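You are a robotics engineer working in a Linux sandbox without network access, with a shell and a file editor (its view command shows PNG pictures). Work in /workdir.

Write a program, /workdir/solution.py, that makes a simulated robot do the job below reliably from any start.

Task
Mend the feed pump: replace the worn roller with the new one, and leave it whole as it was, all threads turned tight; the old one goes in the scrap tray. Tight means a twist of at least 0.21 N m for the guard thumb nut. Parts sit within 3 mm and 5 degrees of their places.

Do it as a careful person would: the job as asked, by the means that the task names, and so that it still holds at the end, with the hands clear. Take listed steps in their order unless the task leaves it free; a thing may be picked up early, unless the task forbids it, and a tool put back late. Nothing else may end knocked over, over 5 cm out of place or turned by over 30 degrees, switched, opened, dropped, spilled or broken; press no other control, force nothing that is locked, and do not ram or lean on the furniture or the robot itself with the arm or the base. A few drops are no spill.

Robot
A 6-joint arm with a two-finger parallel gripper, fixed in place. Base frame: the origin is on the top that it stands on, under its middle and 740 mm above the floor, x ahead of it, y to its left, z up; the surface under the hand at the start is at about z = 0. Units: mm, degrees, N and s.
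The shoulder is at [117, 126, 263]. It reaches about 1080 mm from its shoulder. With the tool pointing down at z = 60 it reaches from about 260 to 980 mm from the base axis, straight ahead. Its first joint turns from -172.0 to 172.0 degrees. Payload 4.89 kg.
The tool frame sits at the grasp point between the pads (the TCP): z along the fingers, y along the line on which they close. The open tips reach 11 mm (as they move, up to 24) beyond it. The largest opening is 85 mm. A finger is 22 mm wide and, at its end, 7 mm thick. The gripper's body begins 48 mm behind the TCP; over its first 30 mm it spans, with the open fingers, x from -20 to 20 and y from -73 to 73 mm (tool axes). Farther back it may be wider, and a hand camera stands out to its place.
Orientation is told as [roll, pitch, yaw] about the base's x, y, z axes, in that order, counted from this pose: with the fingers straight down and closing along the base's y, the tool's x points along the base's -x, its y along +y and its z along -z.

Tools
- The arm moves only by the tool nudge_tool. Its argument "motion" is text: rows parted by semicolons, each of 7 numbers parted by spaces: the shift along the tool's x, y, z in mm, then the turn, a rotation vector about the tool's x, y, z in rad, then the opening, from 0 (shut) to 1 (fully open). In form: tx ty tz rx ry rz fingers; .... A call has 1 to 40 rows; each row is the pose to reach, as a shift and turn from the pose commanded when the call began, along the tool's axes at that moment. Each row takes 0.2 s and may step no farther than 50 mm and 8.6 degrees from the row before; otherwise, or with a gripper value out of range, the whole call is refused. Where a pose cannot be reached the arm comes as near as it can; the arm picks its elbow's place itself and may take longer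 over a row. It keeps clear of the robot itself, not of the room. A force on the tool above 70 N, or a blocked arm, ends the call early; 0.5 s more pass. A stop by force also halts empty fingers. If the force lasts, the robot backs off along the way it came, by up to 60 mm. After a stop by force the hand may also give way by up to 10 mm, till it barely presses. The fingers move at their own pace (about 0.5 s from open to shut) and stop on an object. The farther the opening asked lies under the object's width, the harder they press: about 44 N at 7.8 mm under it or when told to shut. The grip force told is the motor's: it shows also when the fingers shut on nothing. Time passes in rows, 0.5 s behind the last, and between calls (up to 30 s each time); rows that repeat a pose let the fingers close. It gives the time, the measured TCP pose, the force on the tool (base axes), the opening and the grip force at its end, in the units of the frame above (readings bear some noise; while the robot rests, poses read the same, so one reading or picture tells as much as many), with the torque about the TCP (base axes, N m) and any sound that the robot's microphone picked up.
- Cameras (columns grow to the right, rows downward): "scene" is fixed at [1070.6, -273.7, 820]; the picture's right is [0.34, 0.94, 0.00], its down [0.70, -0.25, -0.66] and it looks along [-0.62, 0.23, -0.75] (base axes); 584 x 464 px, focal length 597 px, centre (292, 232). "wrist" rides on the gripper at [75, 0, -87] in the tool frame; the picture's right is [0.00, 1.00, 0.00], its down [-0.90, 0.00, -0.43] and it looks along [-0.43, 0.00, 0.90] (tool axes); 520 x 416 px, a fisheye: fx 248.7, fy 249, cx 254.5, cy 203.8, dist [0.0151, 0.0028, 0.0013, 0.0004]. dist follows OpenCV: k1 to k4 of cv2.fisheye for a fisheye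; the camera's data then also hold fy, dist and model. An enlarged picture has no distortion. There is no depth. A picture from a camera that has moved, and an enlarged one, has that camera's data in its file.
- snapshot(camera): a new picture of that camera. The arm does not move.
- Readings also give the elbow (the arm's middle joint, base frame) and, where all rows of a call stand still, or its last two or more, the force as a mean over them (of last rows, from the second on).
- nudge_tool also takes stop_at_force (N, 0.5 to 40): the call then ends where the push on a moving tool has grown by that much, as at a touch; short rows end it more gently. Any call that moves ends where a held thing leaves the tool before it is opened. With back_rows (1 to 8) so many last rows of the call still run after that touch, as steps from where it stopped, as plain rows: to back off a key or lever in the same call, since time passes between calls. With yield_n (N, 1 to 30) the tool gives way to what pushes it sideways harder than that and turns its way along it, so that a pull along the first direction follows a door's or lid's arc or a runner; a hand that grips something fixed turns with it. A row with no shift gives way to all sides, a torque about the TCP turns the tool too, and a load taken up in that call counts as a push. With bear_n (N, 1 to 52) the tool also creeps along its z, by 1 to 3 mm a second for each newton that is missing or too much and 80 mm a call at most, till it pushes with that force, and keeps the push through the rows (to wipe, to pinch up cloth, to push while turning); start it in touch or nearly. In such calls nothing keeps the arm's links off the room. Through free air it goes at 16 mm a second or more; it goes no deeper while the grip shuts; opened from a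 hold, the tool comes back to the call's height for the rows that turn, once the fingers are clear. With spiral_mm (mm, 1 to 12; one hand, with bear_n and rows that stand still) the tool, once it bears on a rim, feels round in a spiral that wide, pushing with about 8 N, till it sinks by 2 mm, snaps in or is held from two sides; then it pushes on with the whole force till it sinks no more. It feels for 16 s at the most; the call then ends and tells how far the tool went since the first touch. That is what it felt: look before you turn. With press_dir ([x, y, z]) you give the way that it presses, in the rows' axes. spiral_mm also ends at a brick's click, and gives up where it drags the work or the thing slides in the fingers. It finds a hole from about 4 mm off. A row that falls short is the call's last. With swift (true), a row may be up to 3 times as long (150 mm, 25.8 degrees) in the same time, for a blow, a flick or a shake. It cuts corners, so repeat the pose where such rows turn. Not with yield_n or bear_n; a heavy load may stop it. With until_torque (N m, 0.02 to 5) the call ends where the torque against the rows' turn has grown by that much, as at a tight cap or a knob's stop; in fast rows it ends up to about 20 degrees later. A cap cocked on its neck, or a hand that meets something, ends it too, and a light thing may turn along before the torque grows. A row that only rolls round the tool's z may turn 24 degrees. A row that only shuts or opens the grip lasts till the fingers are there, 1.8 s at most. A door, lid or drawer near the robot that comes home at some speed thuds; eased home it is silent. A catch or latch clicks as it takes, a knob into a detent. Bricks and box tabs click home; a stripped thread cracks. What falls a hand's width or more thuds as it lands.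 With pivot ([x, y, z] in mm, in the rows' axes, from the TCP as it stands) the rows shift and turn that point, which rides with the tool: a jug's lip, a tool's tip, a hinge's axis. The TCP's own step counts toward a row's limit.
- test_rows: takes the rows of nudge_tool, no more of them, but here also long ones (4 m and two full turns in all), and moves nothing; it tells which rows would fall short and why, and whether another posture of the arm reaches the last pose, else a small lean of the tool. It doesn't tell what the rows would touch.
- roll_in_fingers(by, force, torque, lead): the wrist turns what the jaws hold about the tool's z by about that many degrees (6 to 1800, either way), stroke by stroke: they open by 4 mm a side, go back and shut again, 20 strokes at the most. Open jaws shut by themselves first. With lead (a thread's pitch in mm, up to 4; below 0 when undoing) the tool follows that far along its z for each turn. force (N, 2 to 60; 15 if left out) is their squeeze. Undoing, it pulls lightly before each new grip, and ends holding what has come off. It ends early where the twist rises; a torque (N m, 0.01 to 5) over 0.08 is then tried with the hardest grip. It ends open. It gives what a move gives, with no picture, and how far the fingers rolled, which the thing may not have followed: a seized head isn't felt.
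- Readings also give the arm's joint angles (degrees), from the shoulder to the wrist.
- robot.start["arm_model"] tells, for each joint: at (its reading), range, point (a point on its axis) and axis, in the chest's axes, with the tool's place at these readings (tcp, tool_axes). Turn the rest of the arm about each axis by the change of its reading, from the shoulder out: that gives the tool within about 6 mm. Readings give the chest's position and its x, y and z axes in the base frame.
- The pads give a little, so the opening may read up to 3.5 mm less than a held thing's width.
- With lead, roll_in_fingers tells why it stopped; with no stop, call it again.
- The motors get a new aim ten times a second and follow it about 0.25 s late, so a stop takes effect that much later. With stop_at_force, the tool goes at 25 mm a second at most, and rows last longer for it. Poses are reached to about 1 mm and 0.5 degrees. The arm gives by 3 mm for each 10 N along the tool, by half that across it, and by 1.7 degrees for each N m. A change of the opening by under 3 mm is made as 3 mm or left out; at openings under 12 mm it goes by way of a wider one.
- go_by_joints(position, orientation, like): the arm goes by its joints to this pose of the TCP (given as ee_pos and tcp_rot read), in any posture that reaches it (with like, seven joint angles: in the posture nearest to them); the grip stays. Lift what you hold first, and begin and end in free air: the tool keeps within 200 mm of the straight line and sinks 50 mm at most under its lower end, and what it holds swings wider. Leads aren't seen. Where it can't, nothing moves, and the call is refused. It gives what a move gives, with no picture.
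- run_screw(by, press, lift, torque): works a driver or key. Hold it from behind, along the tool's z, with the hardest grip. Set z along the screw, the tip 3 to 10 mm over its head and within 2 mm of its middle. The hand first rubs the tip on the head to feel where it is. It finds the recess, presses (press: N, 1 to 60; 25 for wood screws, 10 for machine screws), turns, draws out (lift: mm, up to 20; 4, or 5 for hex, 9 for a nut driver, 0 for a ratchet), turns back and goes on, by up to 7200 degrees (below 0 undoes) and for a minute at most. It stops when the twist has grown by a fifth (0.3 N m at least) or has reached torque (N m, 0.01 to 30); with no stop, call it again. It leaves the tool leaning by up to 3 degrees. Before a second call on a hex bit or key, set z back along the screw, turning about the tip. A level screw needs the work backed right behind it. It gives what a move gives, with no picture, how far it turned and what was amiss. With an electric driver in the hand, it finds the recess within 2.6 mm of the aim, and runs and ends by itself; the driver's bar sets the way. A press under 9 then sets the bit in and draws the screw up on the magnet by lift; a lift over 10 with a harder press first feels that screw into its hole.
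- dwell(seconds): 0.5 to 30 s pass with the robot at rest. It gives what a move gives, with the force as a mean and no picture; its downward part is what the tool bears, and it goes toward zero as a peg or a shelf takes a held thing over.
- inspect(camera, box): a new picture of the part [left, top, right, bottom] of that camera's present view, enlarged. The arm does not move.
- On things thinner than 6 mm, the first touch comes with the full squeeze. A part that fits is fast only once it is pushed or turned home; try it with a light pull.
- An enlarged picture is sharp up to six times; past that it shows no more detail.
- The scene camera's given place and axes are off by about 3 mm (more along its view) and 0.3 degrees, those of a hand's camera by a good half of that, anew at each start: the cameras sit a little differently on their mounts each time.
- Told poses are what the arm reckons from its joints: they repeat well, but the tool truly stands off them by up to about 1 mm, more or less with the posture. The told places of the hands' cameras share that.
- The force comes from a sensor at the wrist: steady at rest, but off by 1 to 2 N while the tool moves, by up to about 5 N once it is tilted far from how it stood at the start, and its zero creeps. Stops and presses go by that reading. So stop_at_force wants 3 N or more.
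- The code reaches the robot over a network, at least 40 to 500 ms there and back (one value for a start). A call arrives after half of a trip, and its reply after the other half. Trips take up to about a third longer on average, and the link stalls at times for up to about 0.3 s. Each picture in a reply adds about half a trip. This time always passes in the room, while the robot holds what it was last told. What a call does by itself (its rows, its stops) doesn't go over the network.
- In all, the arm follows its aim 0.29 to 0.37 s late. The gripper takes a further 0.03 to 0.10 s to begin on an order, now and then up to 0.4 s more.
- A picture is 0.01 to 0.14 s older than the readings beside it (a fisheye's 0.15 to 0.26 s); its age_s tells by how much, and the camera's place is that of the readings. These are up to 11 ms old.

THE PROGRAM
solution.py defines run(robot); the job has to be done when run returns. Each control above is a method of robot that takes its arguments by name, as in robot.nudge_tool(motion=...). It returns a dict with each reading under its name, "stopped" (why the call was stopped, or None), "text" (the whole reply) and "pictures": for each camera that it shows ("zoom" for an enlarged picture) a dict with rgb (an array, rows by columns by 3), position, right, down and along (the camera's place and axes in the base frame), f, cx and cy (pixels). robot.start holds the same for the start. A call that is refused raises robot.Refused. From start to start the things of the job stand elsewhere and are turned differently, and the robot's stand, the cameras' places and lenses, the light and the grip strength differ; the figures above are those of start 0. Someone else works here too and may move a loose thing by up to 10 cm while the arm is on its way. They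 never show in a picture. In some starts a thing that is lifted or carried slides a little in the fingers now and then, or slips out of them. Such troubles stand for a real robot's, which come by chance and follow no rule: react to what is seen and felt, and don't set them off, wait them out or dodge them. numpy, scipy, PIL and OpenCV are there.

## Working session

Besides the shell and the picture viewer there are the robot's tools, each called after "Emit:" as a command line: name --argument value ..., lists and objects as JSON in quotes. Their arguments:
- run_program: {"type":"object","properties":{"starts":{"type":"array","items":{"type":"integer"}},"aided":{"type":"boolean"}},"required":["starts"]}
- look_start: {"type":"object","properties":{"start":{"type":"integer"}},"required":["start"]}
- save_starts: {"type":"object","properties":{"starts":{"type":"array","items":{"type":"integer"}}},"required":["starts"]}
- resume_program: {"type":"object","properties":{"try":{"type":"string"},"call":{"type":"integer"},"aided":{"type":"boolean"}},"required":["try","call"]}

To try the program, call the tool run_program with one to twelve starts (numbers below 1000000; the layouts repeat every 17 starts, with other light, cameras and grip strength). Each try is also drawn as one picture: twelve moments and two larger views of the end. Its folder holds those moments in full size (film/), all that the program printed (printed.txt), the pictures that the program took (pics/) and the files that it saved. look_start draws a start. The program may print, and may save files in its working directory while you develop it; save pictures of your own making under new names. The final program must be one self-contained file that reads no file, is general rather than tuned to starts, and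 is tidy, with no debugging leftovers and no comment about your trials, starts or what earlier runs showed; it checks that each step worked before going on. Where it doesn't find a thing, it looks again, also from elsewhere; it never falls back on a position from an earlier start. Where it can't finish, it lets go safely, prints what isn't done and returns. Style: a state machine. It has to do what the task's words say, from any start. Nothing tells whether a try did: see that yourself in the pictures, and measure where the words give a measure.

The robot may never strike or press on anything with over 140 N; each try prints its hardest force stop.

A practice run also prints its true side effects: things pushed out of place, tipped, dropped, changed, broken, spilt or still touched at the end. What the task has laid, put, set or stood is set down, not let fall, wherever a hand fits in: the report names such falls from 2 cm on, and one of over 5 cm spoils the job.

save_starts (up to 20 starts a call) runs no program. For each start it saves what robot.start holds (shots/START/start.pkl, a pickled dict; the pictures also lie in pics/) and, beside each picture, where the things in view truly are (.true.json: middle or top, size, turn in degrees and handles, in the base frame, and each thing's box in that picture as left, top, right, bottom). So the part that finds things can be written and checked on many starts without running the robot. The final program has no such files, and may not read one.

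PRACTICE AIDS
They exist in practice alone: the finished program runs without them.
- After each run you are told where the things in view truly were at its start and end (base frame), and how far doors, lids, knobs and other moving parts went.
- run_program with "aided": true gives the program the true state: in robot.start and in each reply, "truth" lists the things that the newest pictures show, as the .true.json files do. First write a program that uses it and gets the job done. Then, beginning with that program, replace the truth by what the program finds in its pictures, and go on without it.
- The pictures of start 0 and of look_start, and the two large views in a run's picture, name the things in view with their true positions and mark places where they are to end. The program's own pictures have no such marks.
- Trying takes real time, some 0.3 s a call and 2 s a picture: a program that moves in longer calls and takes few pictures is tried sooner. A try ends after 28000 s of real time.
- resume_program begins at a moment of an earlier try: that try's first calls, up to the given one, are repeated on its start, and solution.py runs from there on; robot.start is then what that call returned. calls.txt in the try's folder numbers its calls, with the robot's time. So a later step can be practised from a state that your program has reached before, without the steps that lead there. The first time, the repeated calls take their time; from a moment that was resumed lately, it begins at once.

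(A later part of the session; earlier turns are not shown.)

View /tmp/m.png

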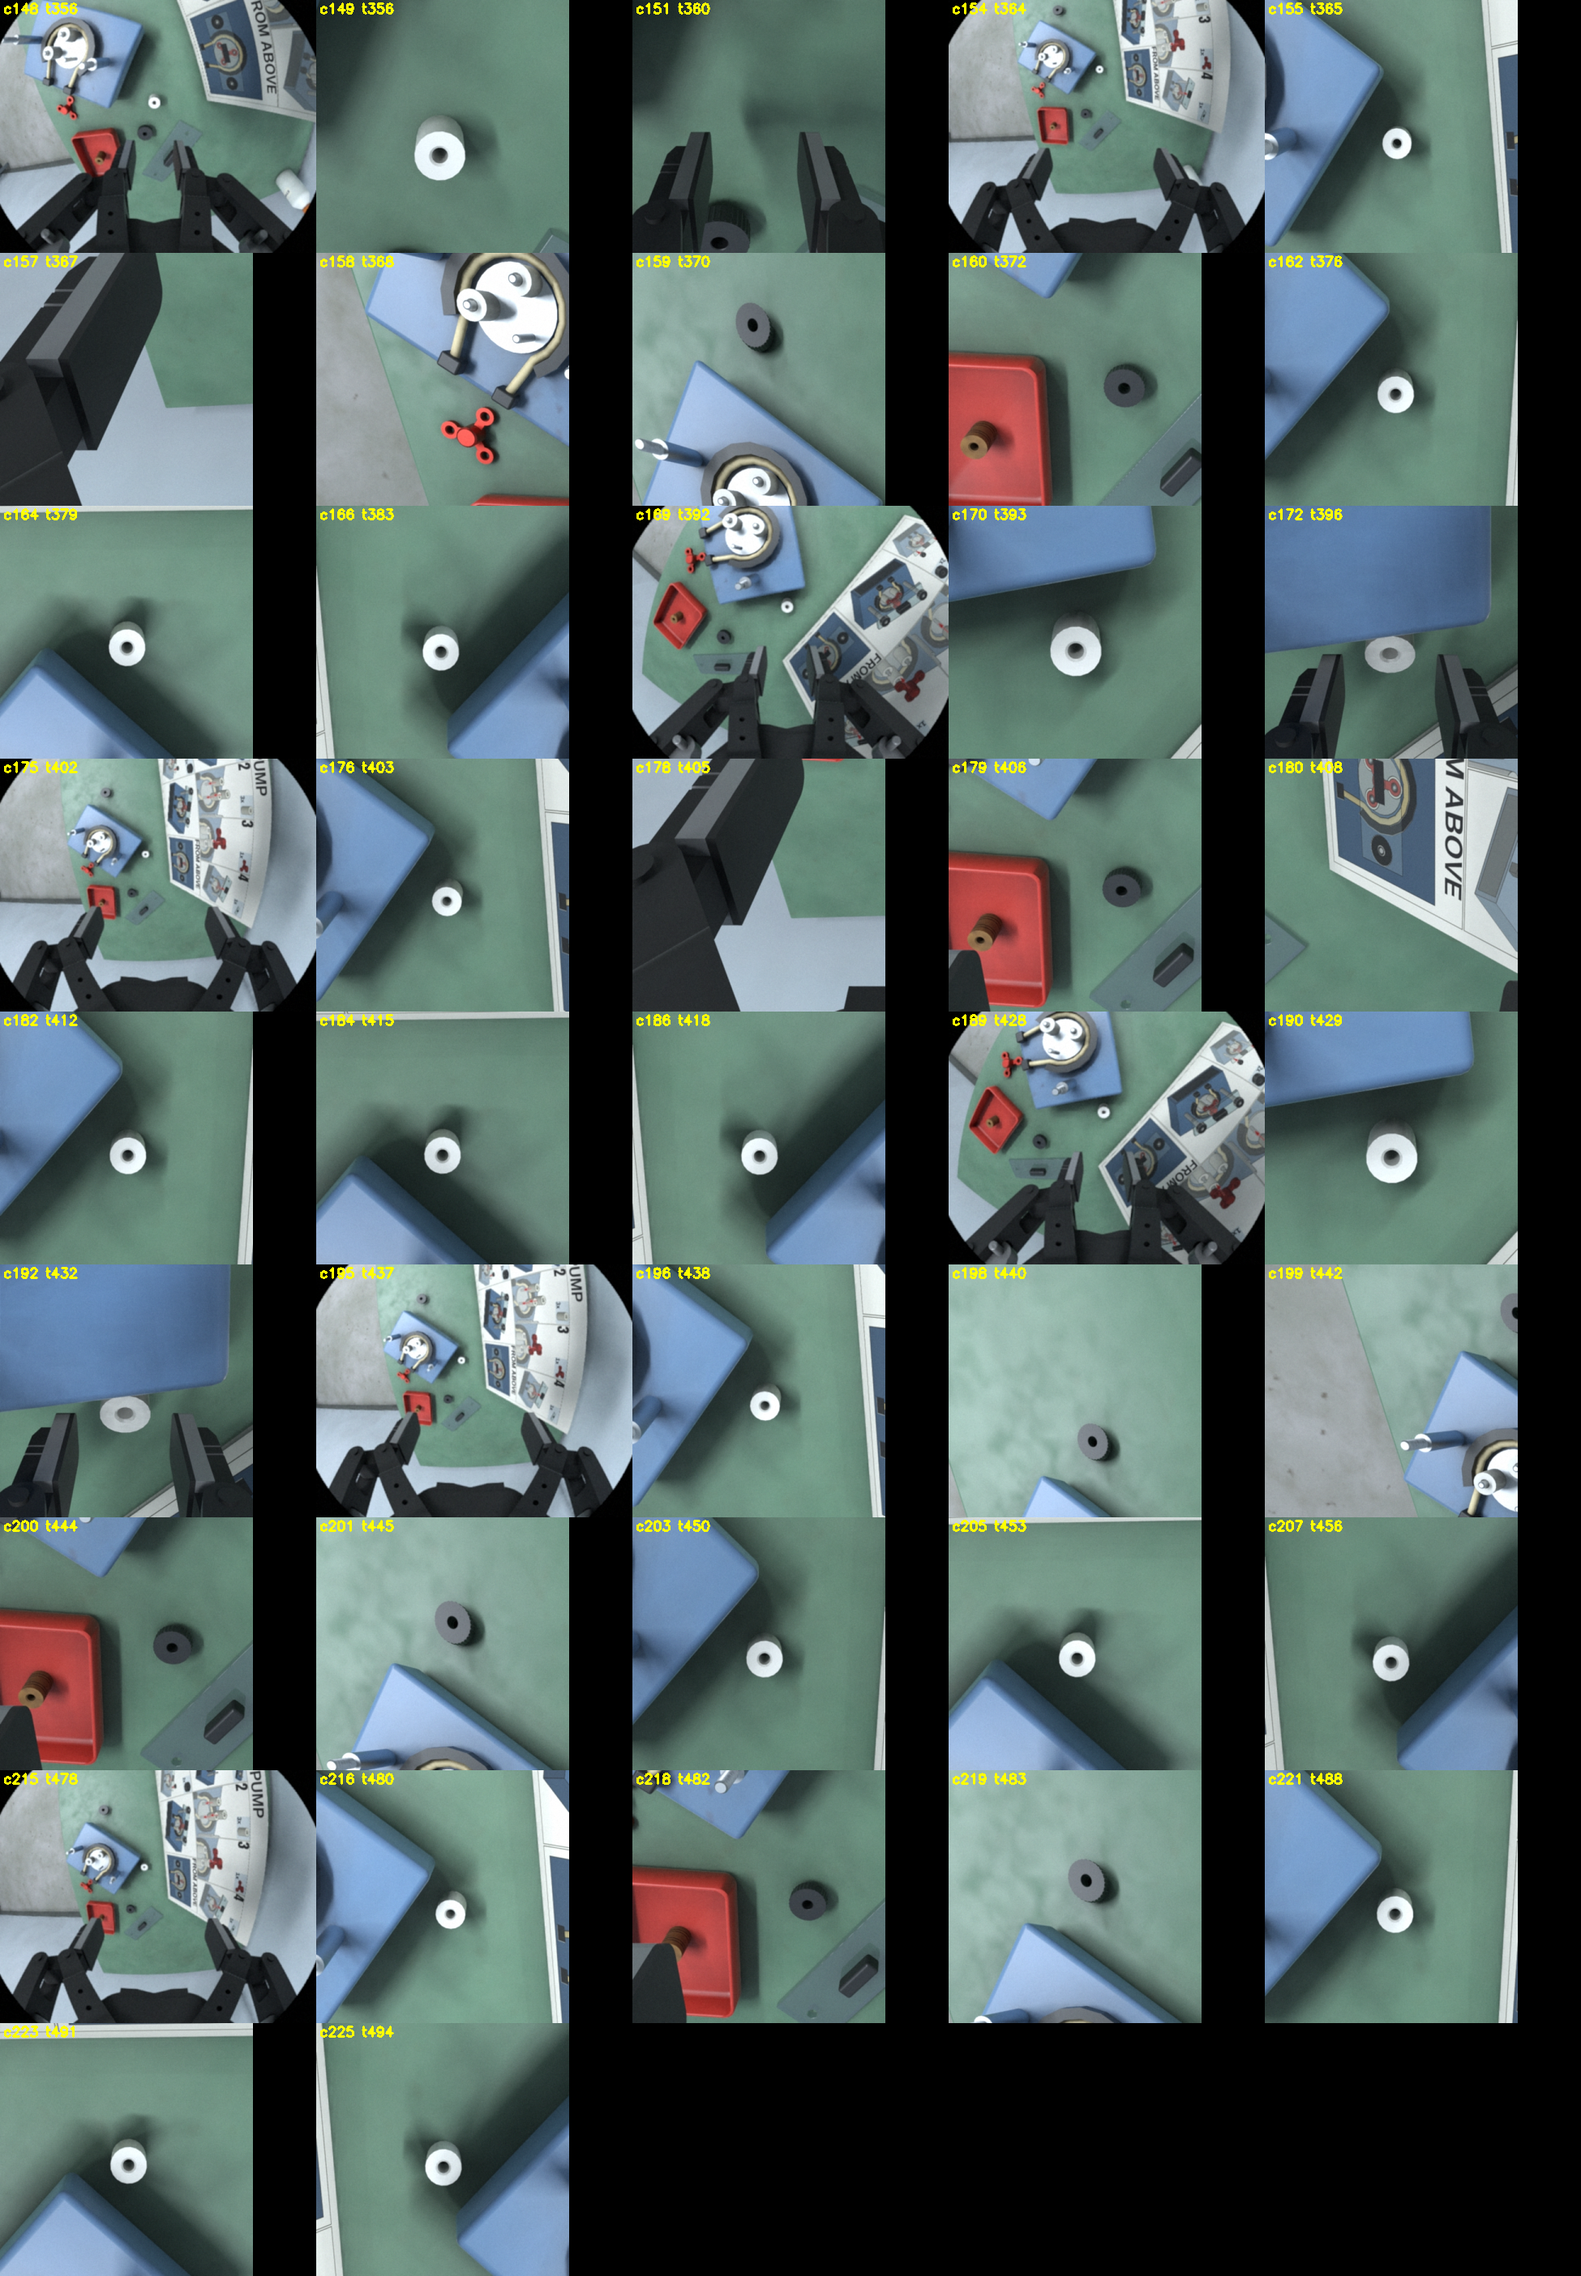

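```bash
cd /workdir; cat src/f_worker.py
```

```text
# ---------------------------------------------------------------- looking, planning and handling

CARRY_Z = 192.0  # TCP height at which a held part clears the studs
CLEAR_Z = 260.0  # TCP height at which the hand is well clear of the work
HIGH_Z = 380.0  # TCP height over everything on the bench
PUSH_OPENING = 12.0
GOOD_MATCH = 0.55


class Missing(Trouble):
    """A thing is not where it was last seen."""

    def __init__(self, thing):
        super().__init__("the %s is not where it was" % thing.name)
        self.thing = thing


class Worker:
    """What is known of the bench, and the skills that the steps of the job are made of."""

    def __init__(self, robot):
        self.bench = Bench()
        self.arm = Arm(robot, self.bench)
        self.pump = Thing("pump", DRIVE, "blue", (9000, 50000), 360)
        self.pump.solids = DRIVE + [s for p in PINS for s in placed(NEW_ROLLER[:1], flat(*p, ROLLER_Z), seen=False)]
        self.tray = Thing("scrap tray", TRAY, "red", (5000, 22000), 180, TRAY_FLOOR)
        self.nuts, self.guard, self.spider, self.worn, self.new = make_parts()
        self.parts = [*self.nuts, self.guard, self.spider, self.worn, self.new]
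        self.part = None  # the part being worked on
        self.in_hand = None  # its pose in the tool frame, while it is held

    # ---- what is known

    def known(self, but=None):
        """The things whose places are known."""
        for part in self.parts:
            if part.fitted:
                unknown = self.pump.pose is None or part.seat is None
                part.pose = None if unknown else shifted(self.pump.pose @ part.seat, part.lift * UP)
        return [t for t in (self.pump, self.tray, *self.parts) if t.pose is not None and t is not but]

    def room(self, but=None, wary=True):
        return Room(self.bench.heights(self.known(but), wary))

    def shape_of(self, thing):
        """A thing's solids; for the pump, with the parts that are on it now."""
        if thing is not self.pump:
            return thing.solids
        solids = list(thing.solids)
        for part in self.parts:
            if part.fitted and part.seat is not None:
                solids += placed([s for s in part.solids if not s.group.startswith("mark")],
                                 shifted(part.seat, part.lift * UP))
        return [Solid(s.points, s.group, s.shade) if s.group == "plate" else s for s in solids]

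    # ---- looking

    def without_held(self, view, see_through=False):
        if self.in_hand is None:
            return view
        m = self.arm.tool @ self.in_hand
        return view.without([apply(m, s.points) for s in self.part.solids if s.opaque or not see_through])

    def close_up(self, thing, m, margin=10.0):
        return self.without_held(self.arm.close_up(apply(m, thing.points), margin), see_through=True)

    def way_over(self, m, height, angle):
        """The way to look down on a place, with the wrist at this angle; higher up beside something tall."""
        tool = self.bench.off_wall(pointing_down((*m[:2, 3], height), 0))
        if self.bench.from_tall(tool[:3, 3]) < 80:
            tool = at_height(tool, Bench.TALL + 25)
        return self.way_to(self.arm.with_wrist(tool, angle))

    def hover_over(self, m, height, angle):
        self.arm.through(self.way_over(m, height, angle), FULL_OPENING)

    def from_three_sides(self, thing, m, margin):
        """Close-ups of a thing's place, with the hand camera on three sides of it."""
        views = []
        for angle, height in ((-20, 250), (70, 200), (160, 200)):
            self.hover_over(m, height, angle)
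            views.append(self.close_up(thing, m, margin))
        return views

    @staticmethod
    def stands_out(part, view, m):
        """Tell whether something else than the mat shows where a part is thought to be."""
        inside = view.cover([apply(m, s.points) for s in part.solids if s.opaque]) & view.clear
        return inside.any() and view.colours()["mat"][inside].mean() < 0.8

    def on_the_mat(self, thing, view, m):
        """Tell whether an overview shows mat around a thing; the drawings on the leaflet have none around them."""
        inside = view.cover(thing.pieces(m))
        ring = grown(inside, 7) & ~grown(inside, 1) & view.clear & ~Bench.covered(view, self.known(but=thing))
        return ring.sum() < 20 or view.colours()["greenish"][ring].mean() > 0.4

    def measure(self, thing, view, m, reach, yaws=(0,)):
        """Fit a thing that stands near the pose m; None if it does not show there."""
        solids = self.shape_of(thing)
        far_or_aslant = m[2, 3] < view.eye[2] - 350 or tilt_of(view.tool) < 175
        play = (5, 5, 3 * far_or_aslant, 0, 0, 5 * thing.shows_turns(m))
        fit = Fit([view], solids, search([view], solids, spun(m, yaws), reach)[0], play)
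        fit.pose = at_height(fit.pose, m[2, 3])
        good = fit.match > GOOD_MATCH and fit.seen > 0.25
        return fit if good and (thing not in self.parts or self.stands_out(thing, view, fit.pose)) else None

    def make_out(self, part, views, places):
        """Fit a part that lies, any way up, near one of these places (x, y, level)."""
        trials, tints = [], [grown(part.tint(view.colours()), 6) for view in views]
        for level in {place[2] for place in places}:
            tinted = [view.only(tint) for view, tint in zip(self.above(level, views, part), tints)]
            trials += [(*search(tinted, part.solids, poses, 35, whole=True), level)
                       for place in places if place[2] == level for poses in part.attitudes(place)]
        trials.sort(key=lambda trial: -trial[1])
        return best_of(self.refine(part, views, m, level) for m, _, level in trials[:12])

    def refine(self, part, views, m, level):
        """Fit a part that lies about so on a level; a free tilt has to match clearly better."""
        views, fits = self.above(level, views, part), []
        turns = np.linspace(-1, 1, 9) * min(32, 500 / part.radius) if part.shows_turns(m) else (0,)
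        m = search(views, part.solids, spun(m, turns), 4)[0]
        resting, free = (4, 4, 6 * (level > TRAY_Z), 0, 0, 8), (4, 4, 6, 12, 12, 8)
        for play, handicap, wide in ((resting, 0, ()), (free, 0.08, (14, 14, 11)))[:len(views)]:
            fit = Fit(views, part.solids, m, play, pose(apply(m, part.middle)), reaches=(*wide, 8, 6, 4, 3, 2, 2))
            fit.match = agreement(views, part.solids, fit.pose) - handicap
            if (fit.match > GOOD_MATCH + 0.07 * (len(views) > 1) and fit.seen > 0.35
                    and part.lowest(fit.pose) > min(level, DECK_Z) - 2
                    and any(self.stands_out(part, view, fit.pose) for view in views)):
                fits.append(fit)
        return best_of(fits)

    def above(self, level, views, part):
        """These views, less the known things that could hide a part lying on this level."""
        higher = [piece for thing in self.known(but=part) if thing.floor is None or level != TRAY_Z
                  for solid, piece in zip(thing.solids, thing.pieces())
                  if solid.opaque and piece[:, 2].max() > level + 8]
        return [view.without(higher) for view in views]

    def look_again(self, thing, reach=8.0):
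        """Measure a thing from where the hand is."""
        turns = (-2, 0, 2) if thing.radius > 50 else (-8, -4, 0, 4, 8) if thing.shows_turns(thing.pose) else (0,)
        fit = self.measure(thing, self.close_up(thing, thing.pose, reach + 4), thing.pose, reach, turns)
        if not fit:
            raise Missing(thing)
        thing.pose = fit.pose

    def look_around(self, place):
        """See that the pump and the tray have not been moved, and map the bench around a place."""
        view = self.without_held(self.arm.snapshot())
        mat = view.colours()["mat"]
        for thing in (self.pump, self.tray):
            inside = ~grown(~view.cover(thing.pieces()[:1]), 3) & view.clear
            if inside.sum() > 400 and mat[inside].mean() > 0.15:
                raise Missing(thing)
        self.bench.observe([view], self.known(), around=place)

    def likely_places(self, thing, view):
        """The places (x, y, yaw) in an overview that are worth a closer look for a thing."""
        bench, known = self.bench, self.known(but=thing)
        places = bench.blobs(view, thing, known, DECK_Z if thing is self.pump else thing.height * 0.7)[:4]
        specks = bench.specks(view, thing, known)[:3] if thing in self.parts and bench.bare.any() else []
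        return places + [(x, y, 0) for x, y in specks if all(math.dist((x, y), place[:2]) > 12 for place in places)]

    def spot(self, thing, view):
        """Look for a thing in an overview that the hand camera has just taken."""
        for x, y, yaw in self.likely_places(thing, view):
            zoom = self.close_up(thing, flat(x, y, 0, yaw), 25)
            if thing.period == 120:
                tries = [(0, range(0, 120, 8))]
            elif thing.period:
                tries = [(yaw + quarter, range(-9, 10, 3)) for quarter in range(0, thing.period, 90)]
            else:
                tries = [(0, (0,))]
            fit = best_of(self.measure(thing, zoom, flat(x, y, 0, yaw), 8 + thing.radius / 6, turns)
                          for yaw, turns in tries)
            plain = fit and fit.match > GOOD_MATCH + 0.07 and fit.seen > 0.7
            if plain and (thing not in self.parts or self.on_the_mat(thing, view, fit.pose)):
                thing.move_to(fit.pose)
                return True
        return False

    def spot_fallen(self, part, view):
        """Look in such an overview for a part on the mat or on another part, and from nearer to see how it lies."""
        known, top, hints = self.known(but=part), self.bench.top(), []
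        for x, y, _ in self.likely_places(part, view):
            levels = {0, *(t.height for t in known if t in self.parts and apart(t.pose, flat(x, y)) < 45
                           and not t.fitted)}
            places = [(x, y, level) for level in levels]
            fit = top[Bench.cells((x, y))] and self.make_out(part, [self.close_up(part, flat(x, y), 35)], places)
            if fit and self.on_the_mat(part, view, fit.pose) and self.arm.reaches(self.way_over(fit.pose, 250, 0)):
                hints.append(places)
        for places in hints:
            fit = self.make_out(part, self.from_three_sides(part, flat(*places[0]), 35), places)
            if fit:
                part.move_to(fit.pose)
                return True
        return False

    def comb(self, part, thing):
        """Look for a part that has fallen onto its seat, onto the pump or into the tray."""
        views, fit = self.from_three_sides(thing, thing.pose, 14), None
        spots, levels = [(-30, 0), (30, 0)], [TRAY_Z]
        if thing is self.pump:
            seats = [shifted(thing.pose @ part.seat, lift * UP) for lift in (0, 7)]
            fit = best_of(self.refine(part, views, seat, seat[2, 3]) for seat in seats)
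            spots = product((-66, 0, 66), (-35, 35))
            levels = np.arange(DECK_Z + 2, part.seat[2, 3] + part.travel + 7, 13)
        if not fit or fit.match < 0.8:
            places = [(*apply(thing.pose, (x, y, 0))[:2], level) for x, y in spots for level in levels]
            fit = best_of([fit, self.make_out(part, views, places)])
        if fit:
            part.move_to(fit.pose)
        return bool(fit)

    def overviews(self, middle):
        """Take the hand high over the bench, to one place after another, and yield what it sees."""
        arm, heading, out = self.arm, bearing(middle), float(np.linalg.norm(middle[:2]))
        for farther, aside in ((-40, 30), (-110, -170), (170, -30), (-150, 170), (120, 150), (120, -220)):
            place = self.bench.viewpoint(turn("z", heading) @ (np.clip(out + farther, 350, 800), aside, 0), arm.foot)
            way = arm.route(pointing_down((*place, HIGH_Z), heading), min(HIGH_Z, max(arm.aim[2, 3], 330)))
            if arm.reaches(way):
                arm.through(way, FULL_OPENING if self.in_hand is None else None)
                yield self.without_held(arm.snapshot())

    def watch_held(self):
        """Measure how the part sits in the fingers now; tell whether it shows there."""
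        tool = self.arm.tool
        fit = self.fit_held(self.arm.close_up(apply(tool @ self.in_hand, self.part.points), 9))
        if fit.match > GOOD_MATCH:
            self.in_hand = np.linalg.inv(tool) @ fit.pose
        return fit.match > GOOD_MATCH

    def fit_held(self, view):
        """The held part's best fit. It may have slid, turned or tipped, but it stays between the pads."""
        part, pads = self.part, view.tool @ pose((0, 0, tip_reach(self.part.width) - 6))
        play = np.array([2, 0.2, 2, 0, 0, 3 if part.period else 0])
        turns = range(-15, 16, 3) if part is self.spider else (0,)

        def fit_from(slide, tip, play):
            m = pads @ pose((0, 0, slide), turn("y", tip)) @ np.linalg.inv(pads) @ view.tool @ self.in_hand
            m = search([view], part.solids, spun(m, turns), 4, along=pads[:3, 0])[0]
            return Fit([view], part.solids, m, play, pads, reaches=(6, 4, 3, 2, 2))

        straight = best_of(fit_from(slide, 0, play) for slide in (0, 4, 8, -4))
        tipped = best_of(fit_from(slide, tip, play + (0, 0, 0, 0, 5, 0))
                         for slide in (0, 4) for tip in (0, -8, 8, -16, 16))
        differs = tilt_of(np.linalg.inv(straight.pose) @ tipped.pose) > 3
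        return tipped if differs and tipped.match > straight.match + 0.02 else straight

    def held_plainly(self):
        """Tell whether the held part hangs straight and is deep enough in the fingers to be fitted."""
        return tilt_of(self.in_hand) > 176 and self.in_hand[2, 3] < self.part.grip_height + 6.5

    # ---- planning

    def way_to(self, target):
        """The way to a pose, high enough for what stands between."""
        line = np.linspace(self.arm.aim[:3, 3], target[:3, 3], 30)
        return self.arm.route(target, CARRY_Z if self.bench.from_tall(line).min() > 40 else 330)

    def first_in_reach(self, tools, scores):
        """The best of these tool poses that the arm can go to."""
        for k in np.argsort(-scores)[:40]:
            if scores[k] > -300 and self.arm.reaches(self.way_to(tools[k])):
                return tools[k]
        return None

    def roomiest(self, tools, opening, room, worth=0.0):
        """The best of these tool poses: room for the hand and for its way in counts most."""
        arm, rim = self.arm, hand_rim(opening)
        free = np.minimum(room.beside(apply(tools, np.vstack([rim, rim - (0, 0, 30)]))), arm.wrist_room(room, tools))
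        lean = np.degrees(np.arccos(np.clip(-tools[:, 2, 2], -1, 1)))
        scores = worth + np.minimum(free, 25) + 3 * np.minimum(free, 6) - lean / 6 - arm.strain(tools)
        return self.first_in_reach(tools, scores - 1000 * ((free < 1) | (lean > LEANS[1])))

    def plain_holds(self, part):
        """The holds from straight above, and their worth: the part goes back best as it came off."""
        holds = part.plain_holds((0, 180) if part.fitted and not part.period else None)
        same = [part.period and part.first_hold is not None and abs(wrap(yaw_of(hold) - part.first_hold)) < 30
                for hold in holds]
        return holds, 25.0 * np.array(same, bool)

    def plan_grasp(self, part):
        """Where to take a part: from straight above if that can be done, else with a lean, else nowhere."""
        choices = [lambda: self.plain_holds(part)] * (tilt_of(part.pose) < 4) + [part.leaning_holds] * (not part.fitted)
        for wary in (True, False):
            room = self.room(part, wary)
            for choice in choices:
                holds, worth = choice()
                tools = part.pose @ holds
                knocks = sum(alike(tools, tool) for tool in part.blocked)
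                grasp = self.roomiest(tools, part.opening, room, worth - 150 * knocks)
                if grasp is not None:
                    return grasp
        return None

    def plan_push(self, part):
        """How to push a hemmed-in part to where there is more room: the tool's first pose and its shift."""
        room, from_edge = self.room(part, wary=False), Bench.distance(~self.bench.top())
        level, middle = part.lowest(part.pose), apply(part.pose, part.middle)
        body, rim = part.underside(part.pose) + level * UP, hand_rim(PUSH_OPENING)
        lengths, tools, shifts, worth = np.arange(10, 200, 10), [], [], []
        for heading in range(0, 360, 15):
            way = np.array([*polar(1, heading), 0])
            moved = body + np.outer(lengths, way)[:, None]
            free = room.beside(moved)
            passes = np.minimum.accumulate(free) > min(room.beside(body), 2) - 4
            passes &= from_edge[Bench.cells(moved)].min(axis=1) > 30
            behind = ((middle - body) @ way).max() + 20
            for yaw, lean, aside in product(range(heading, heading + 360, 90), (0, 20, 40), (0, -7, 7, -13, 13)):
                tool = pointing_down(middle - behind * way + aside * np.cross(UP, way), yaw, lean)
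                tool = shifted(tool, (level + 4 - apply(tool, rim)[:, 2].min()) * UP)
                hand = room.beside(apply(tool, rim) + np.outer(lengths, way)[:, None])
                gain = np.minimum(free, 35) - lengths / 10 - abs(aside) / 2
                gain[~passes | (np.minimum.accumulate(hand) < 1)] = -999
                tools.append(tool)
                shifts.append((lengths[gain.argmax()] + 8) * way)
                worth.append(2 * gain.max())
        tool = self.roomiest(np.array(tools), PUSH_OPENING, room, np.array(worth))
        if tool is None:
            raise Trouble("the fingers cannot get at the %s" % part.name)
        return tool, shifts[np.abs(np.array(tools) - tool).sum(axis=(1, 2)).argmin()]

    def hanging(self, level):
        """The pose of the tool, pointing down over the origin, that has the held part on this level."""
        tool = pointing_down((0, 0, 0), 0)
        return at_height(tool, level + max(-self.part.lowest(tool @ self.in_hand), tip_reach(self.part.width) + 1.5))

    def plan_parking(self, part):
        """A free place near the pump for the held part: the tool's pose there."""
        arm, bench, pump = self.arm, self.bench, self.pump.pose[:3, 3]
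        (tilt,), (level,) = part.rests(np.linalg.inv(self.in_hand)[None], slack=3)
        if np.isinf(tilt):
            level = self.hanging(0)
        body = part.underside(level @ self.in_hand)
        plain = pointing_down((*body[:, :2].mean(axis=0), part.grip_height), 0)
        rim = np.vstack([apply(level, hand_rim(part.opening)), apply(plain, hand_rim(part.opening)), body])
        room, from_edge = self.room(but=part), Bench.distance(~bench.top())
        places = bench.places[::4, ::4][bench.bare[::4, ::4]]
        out, from_pump = np.linalg.norm(places - arm.foot, axis=1), np.linalg.norm(places - pump[:2], axis=1)
        usable = (out > 320) & (out < 780) & (from_pump < 420) & (room.maps[0][Bench.cells(places)] > 15)
        places, from_pump = places[usable], from_pump[usable]
        line = np.linspace(places, np.tile(pump[:2], (len(places), 1)), 12, axis=1)
        detour = np.maximum(60 - bench.from_tall(line).min(axis=1), 0)
        margin = 90 if part.period else 160  # from the bench's edge; a round part can roll
        tools, scores = [], []
        for yaw in range(0, 360, 15):
            frames = np.tile(flat(0, 0, 0, yaw), (len(places), 1, 1))
            frames[:, :2, 3] = places
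            tool = frames @ level
            free = np.min([room.beside(apply(frames, rim)), arm.wrist_room(room, tool),
                           arm.wrist_room(room, frames @ plain)], axis=0)
            edge = from_edge[Bench.cells(apply(frames, body))].min(axis=1)
            score = (np.minimum(free, 30) + 3 * np.minimum(free, 10) + np.minimum(edge, margin) / 5
                     + 2 * np.minimum(edge, 30) - from_pump / 25 - detour / 5 - arm.strain(tool)
                     - 20 * (np.abs(arm.wrist_at(tool)) > WRIST_LIMIT - 20) - 1000 * (np.minimum(free, edge) < 4))
            best = np.argsort(-score)[:3]
            tools += list(tool[best])
            scores += list(score[best])
        place = self.first_in_reach(tools, np.array(scores)) if tools else None
        if place is None:
            raise Trouble("there is no room for the %s" % part.name)
        return place

    # ---- handling

    def reach_for(self, part, grasp):
        """Bring the open fingers round a part, measuring it on the way."""
        arm, hold = self.arm, np.linalg.inv(part.pose) @ grasp
        lean = lean_of(grasp)
        over = pointing_down((*part.pose[:2, 3], max(CARRY_Z, grasp[2, 3] + 50)), yaw_of(grasp), np.clip(lean, 0, 25))
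        arm.through(self.way_to(self.bench.off_wall(over)), part.opening)
        if part.fitted:
            self.look_again(self.pump)
            self.known()
        else:
            self.look_around(part.pose[:3, 3])
            self.look_again(part, 14)
        short = part.height - part.grip_height + 30 if abs(lean) < 1 else 30
        back = pose((0, 0, -short))
        arm.through(arm.route(part.pose @ hold @ back, over[2, 3]))
        self.look_again(part, 4)
        arm.settle(part.pose @ hold @ back)
        if arm.feel(arm.aim[:3, 2] * short, 6):
            part.blocked.append(grasp)
            arm.move(arm.aim @ back)
            raise Trouble("the hand met something on the way to the %s" % part.name)

    def take_hold(self, part):
        """Shut the fingers on the part and note how it sits in them."""
        arm = self.arm
        arm.grip(0)
        if abs(arm.width - part.width) > 3:
            arm.move(arm.aim, part.opening)
            arm.move(arm.aim @ pose((0, 0, -30)))
            raise Trouble("the fingers did not close on the %s" % part.name)
        self.in_hand = np.linalg.inv(arm.tool) @ part.pose
        self.in_hand[1, 3] = 0

    def let_go(self):
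        part, arm = self.part, self.arm
        part.pose = arm.tool @ self.in_hand
        if part.fitted and part in self.nuts:
            part.lift = max(part.pose[2, 3] - NUT_Z, 0)
        arm.grip(part.opening - 2)
        self.in_hand = None
        arm.move(shifted(arm.aim, 30 * UP))

    def set_down(self, level):
        """Lower the held part till it stands on a top at this level, and let go."""
        arm, part, seen = self.arm, self.part, self.watch_held()
        arm.move(shifted(arm.aim, (level + 12 - part.lowest(arm.tool @ self.in_hand)) * UP))
        for _ in range(3):
            if not arm.feel((level - 5 - part.lowest(arm.tool @ self.in_hand)) * UP, 4, step=2.5):
                raise Trouble("the %s found nothing to stand on" % part.name)
            if part.lowest(arm.tool @ self.in_hand) < level + 2:
                break
            self.watch_held()
            if part.lowest(arm.tool @ self.in_hand) < level + 2:
                break
        self.let_go()
        if tilt_of(part.pose) < part.rights + 5:
            part.pose = flat(*part.pose[:2, 3], level, yaw_of(part.pose))
        part.pose = shifted(part.pose, (level - part.lowest(part.pose)) * UP)
        if not seen:
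            raise Missing(part)

    def put_down(self):
        """Set the held part down on a free place of the bench."""
        arm, part = self.arm, self.part
        for _ in range(4):
            place = self.plan_parking(part)
            arm.through(self.way_to(at_height(place, CARRY_Z)))
            self.look_around(place[:3, 3])
            points = np.vstack([apply(place, hand_rim(part.opening)), part.underside(place @ self.in_hand)])
            if self.room(but=part).beside(points) > 3:
                arm.move(shifted(place, 40 * UP))
                return self.set_down(0)
        raise Trouble("there is no room for the %s" % part.name)
```

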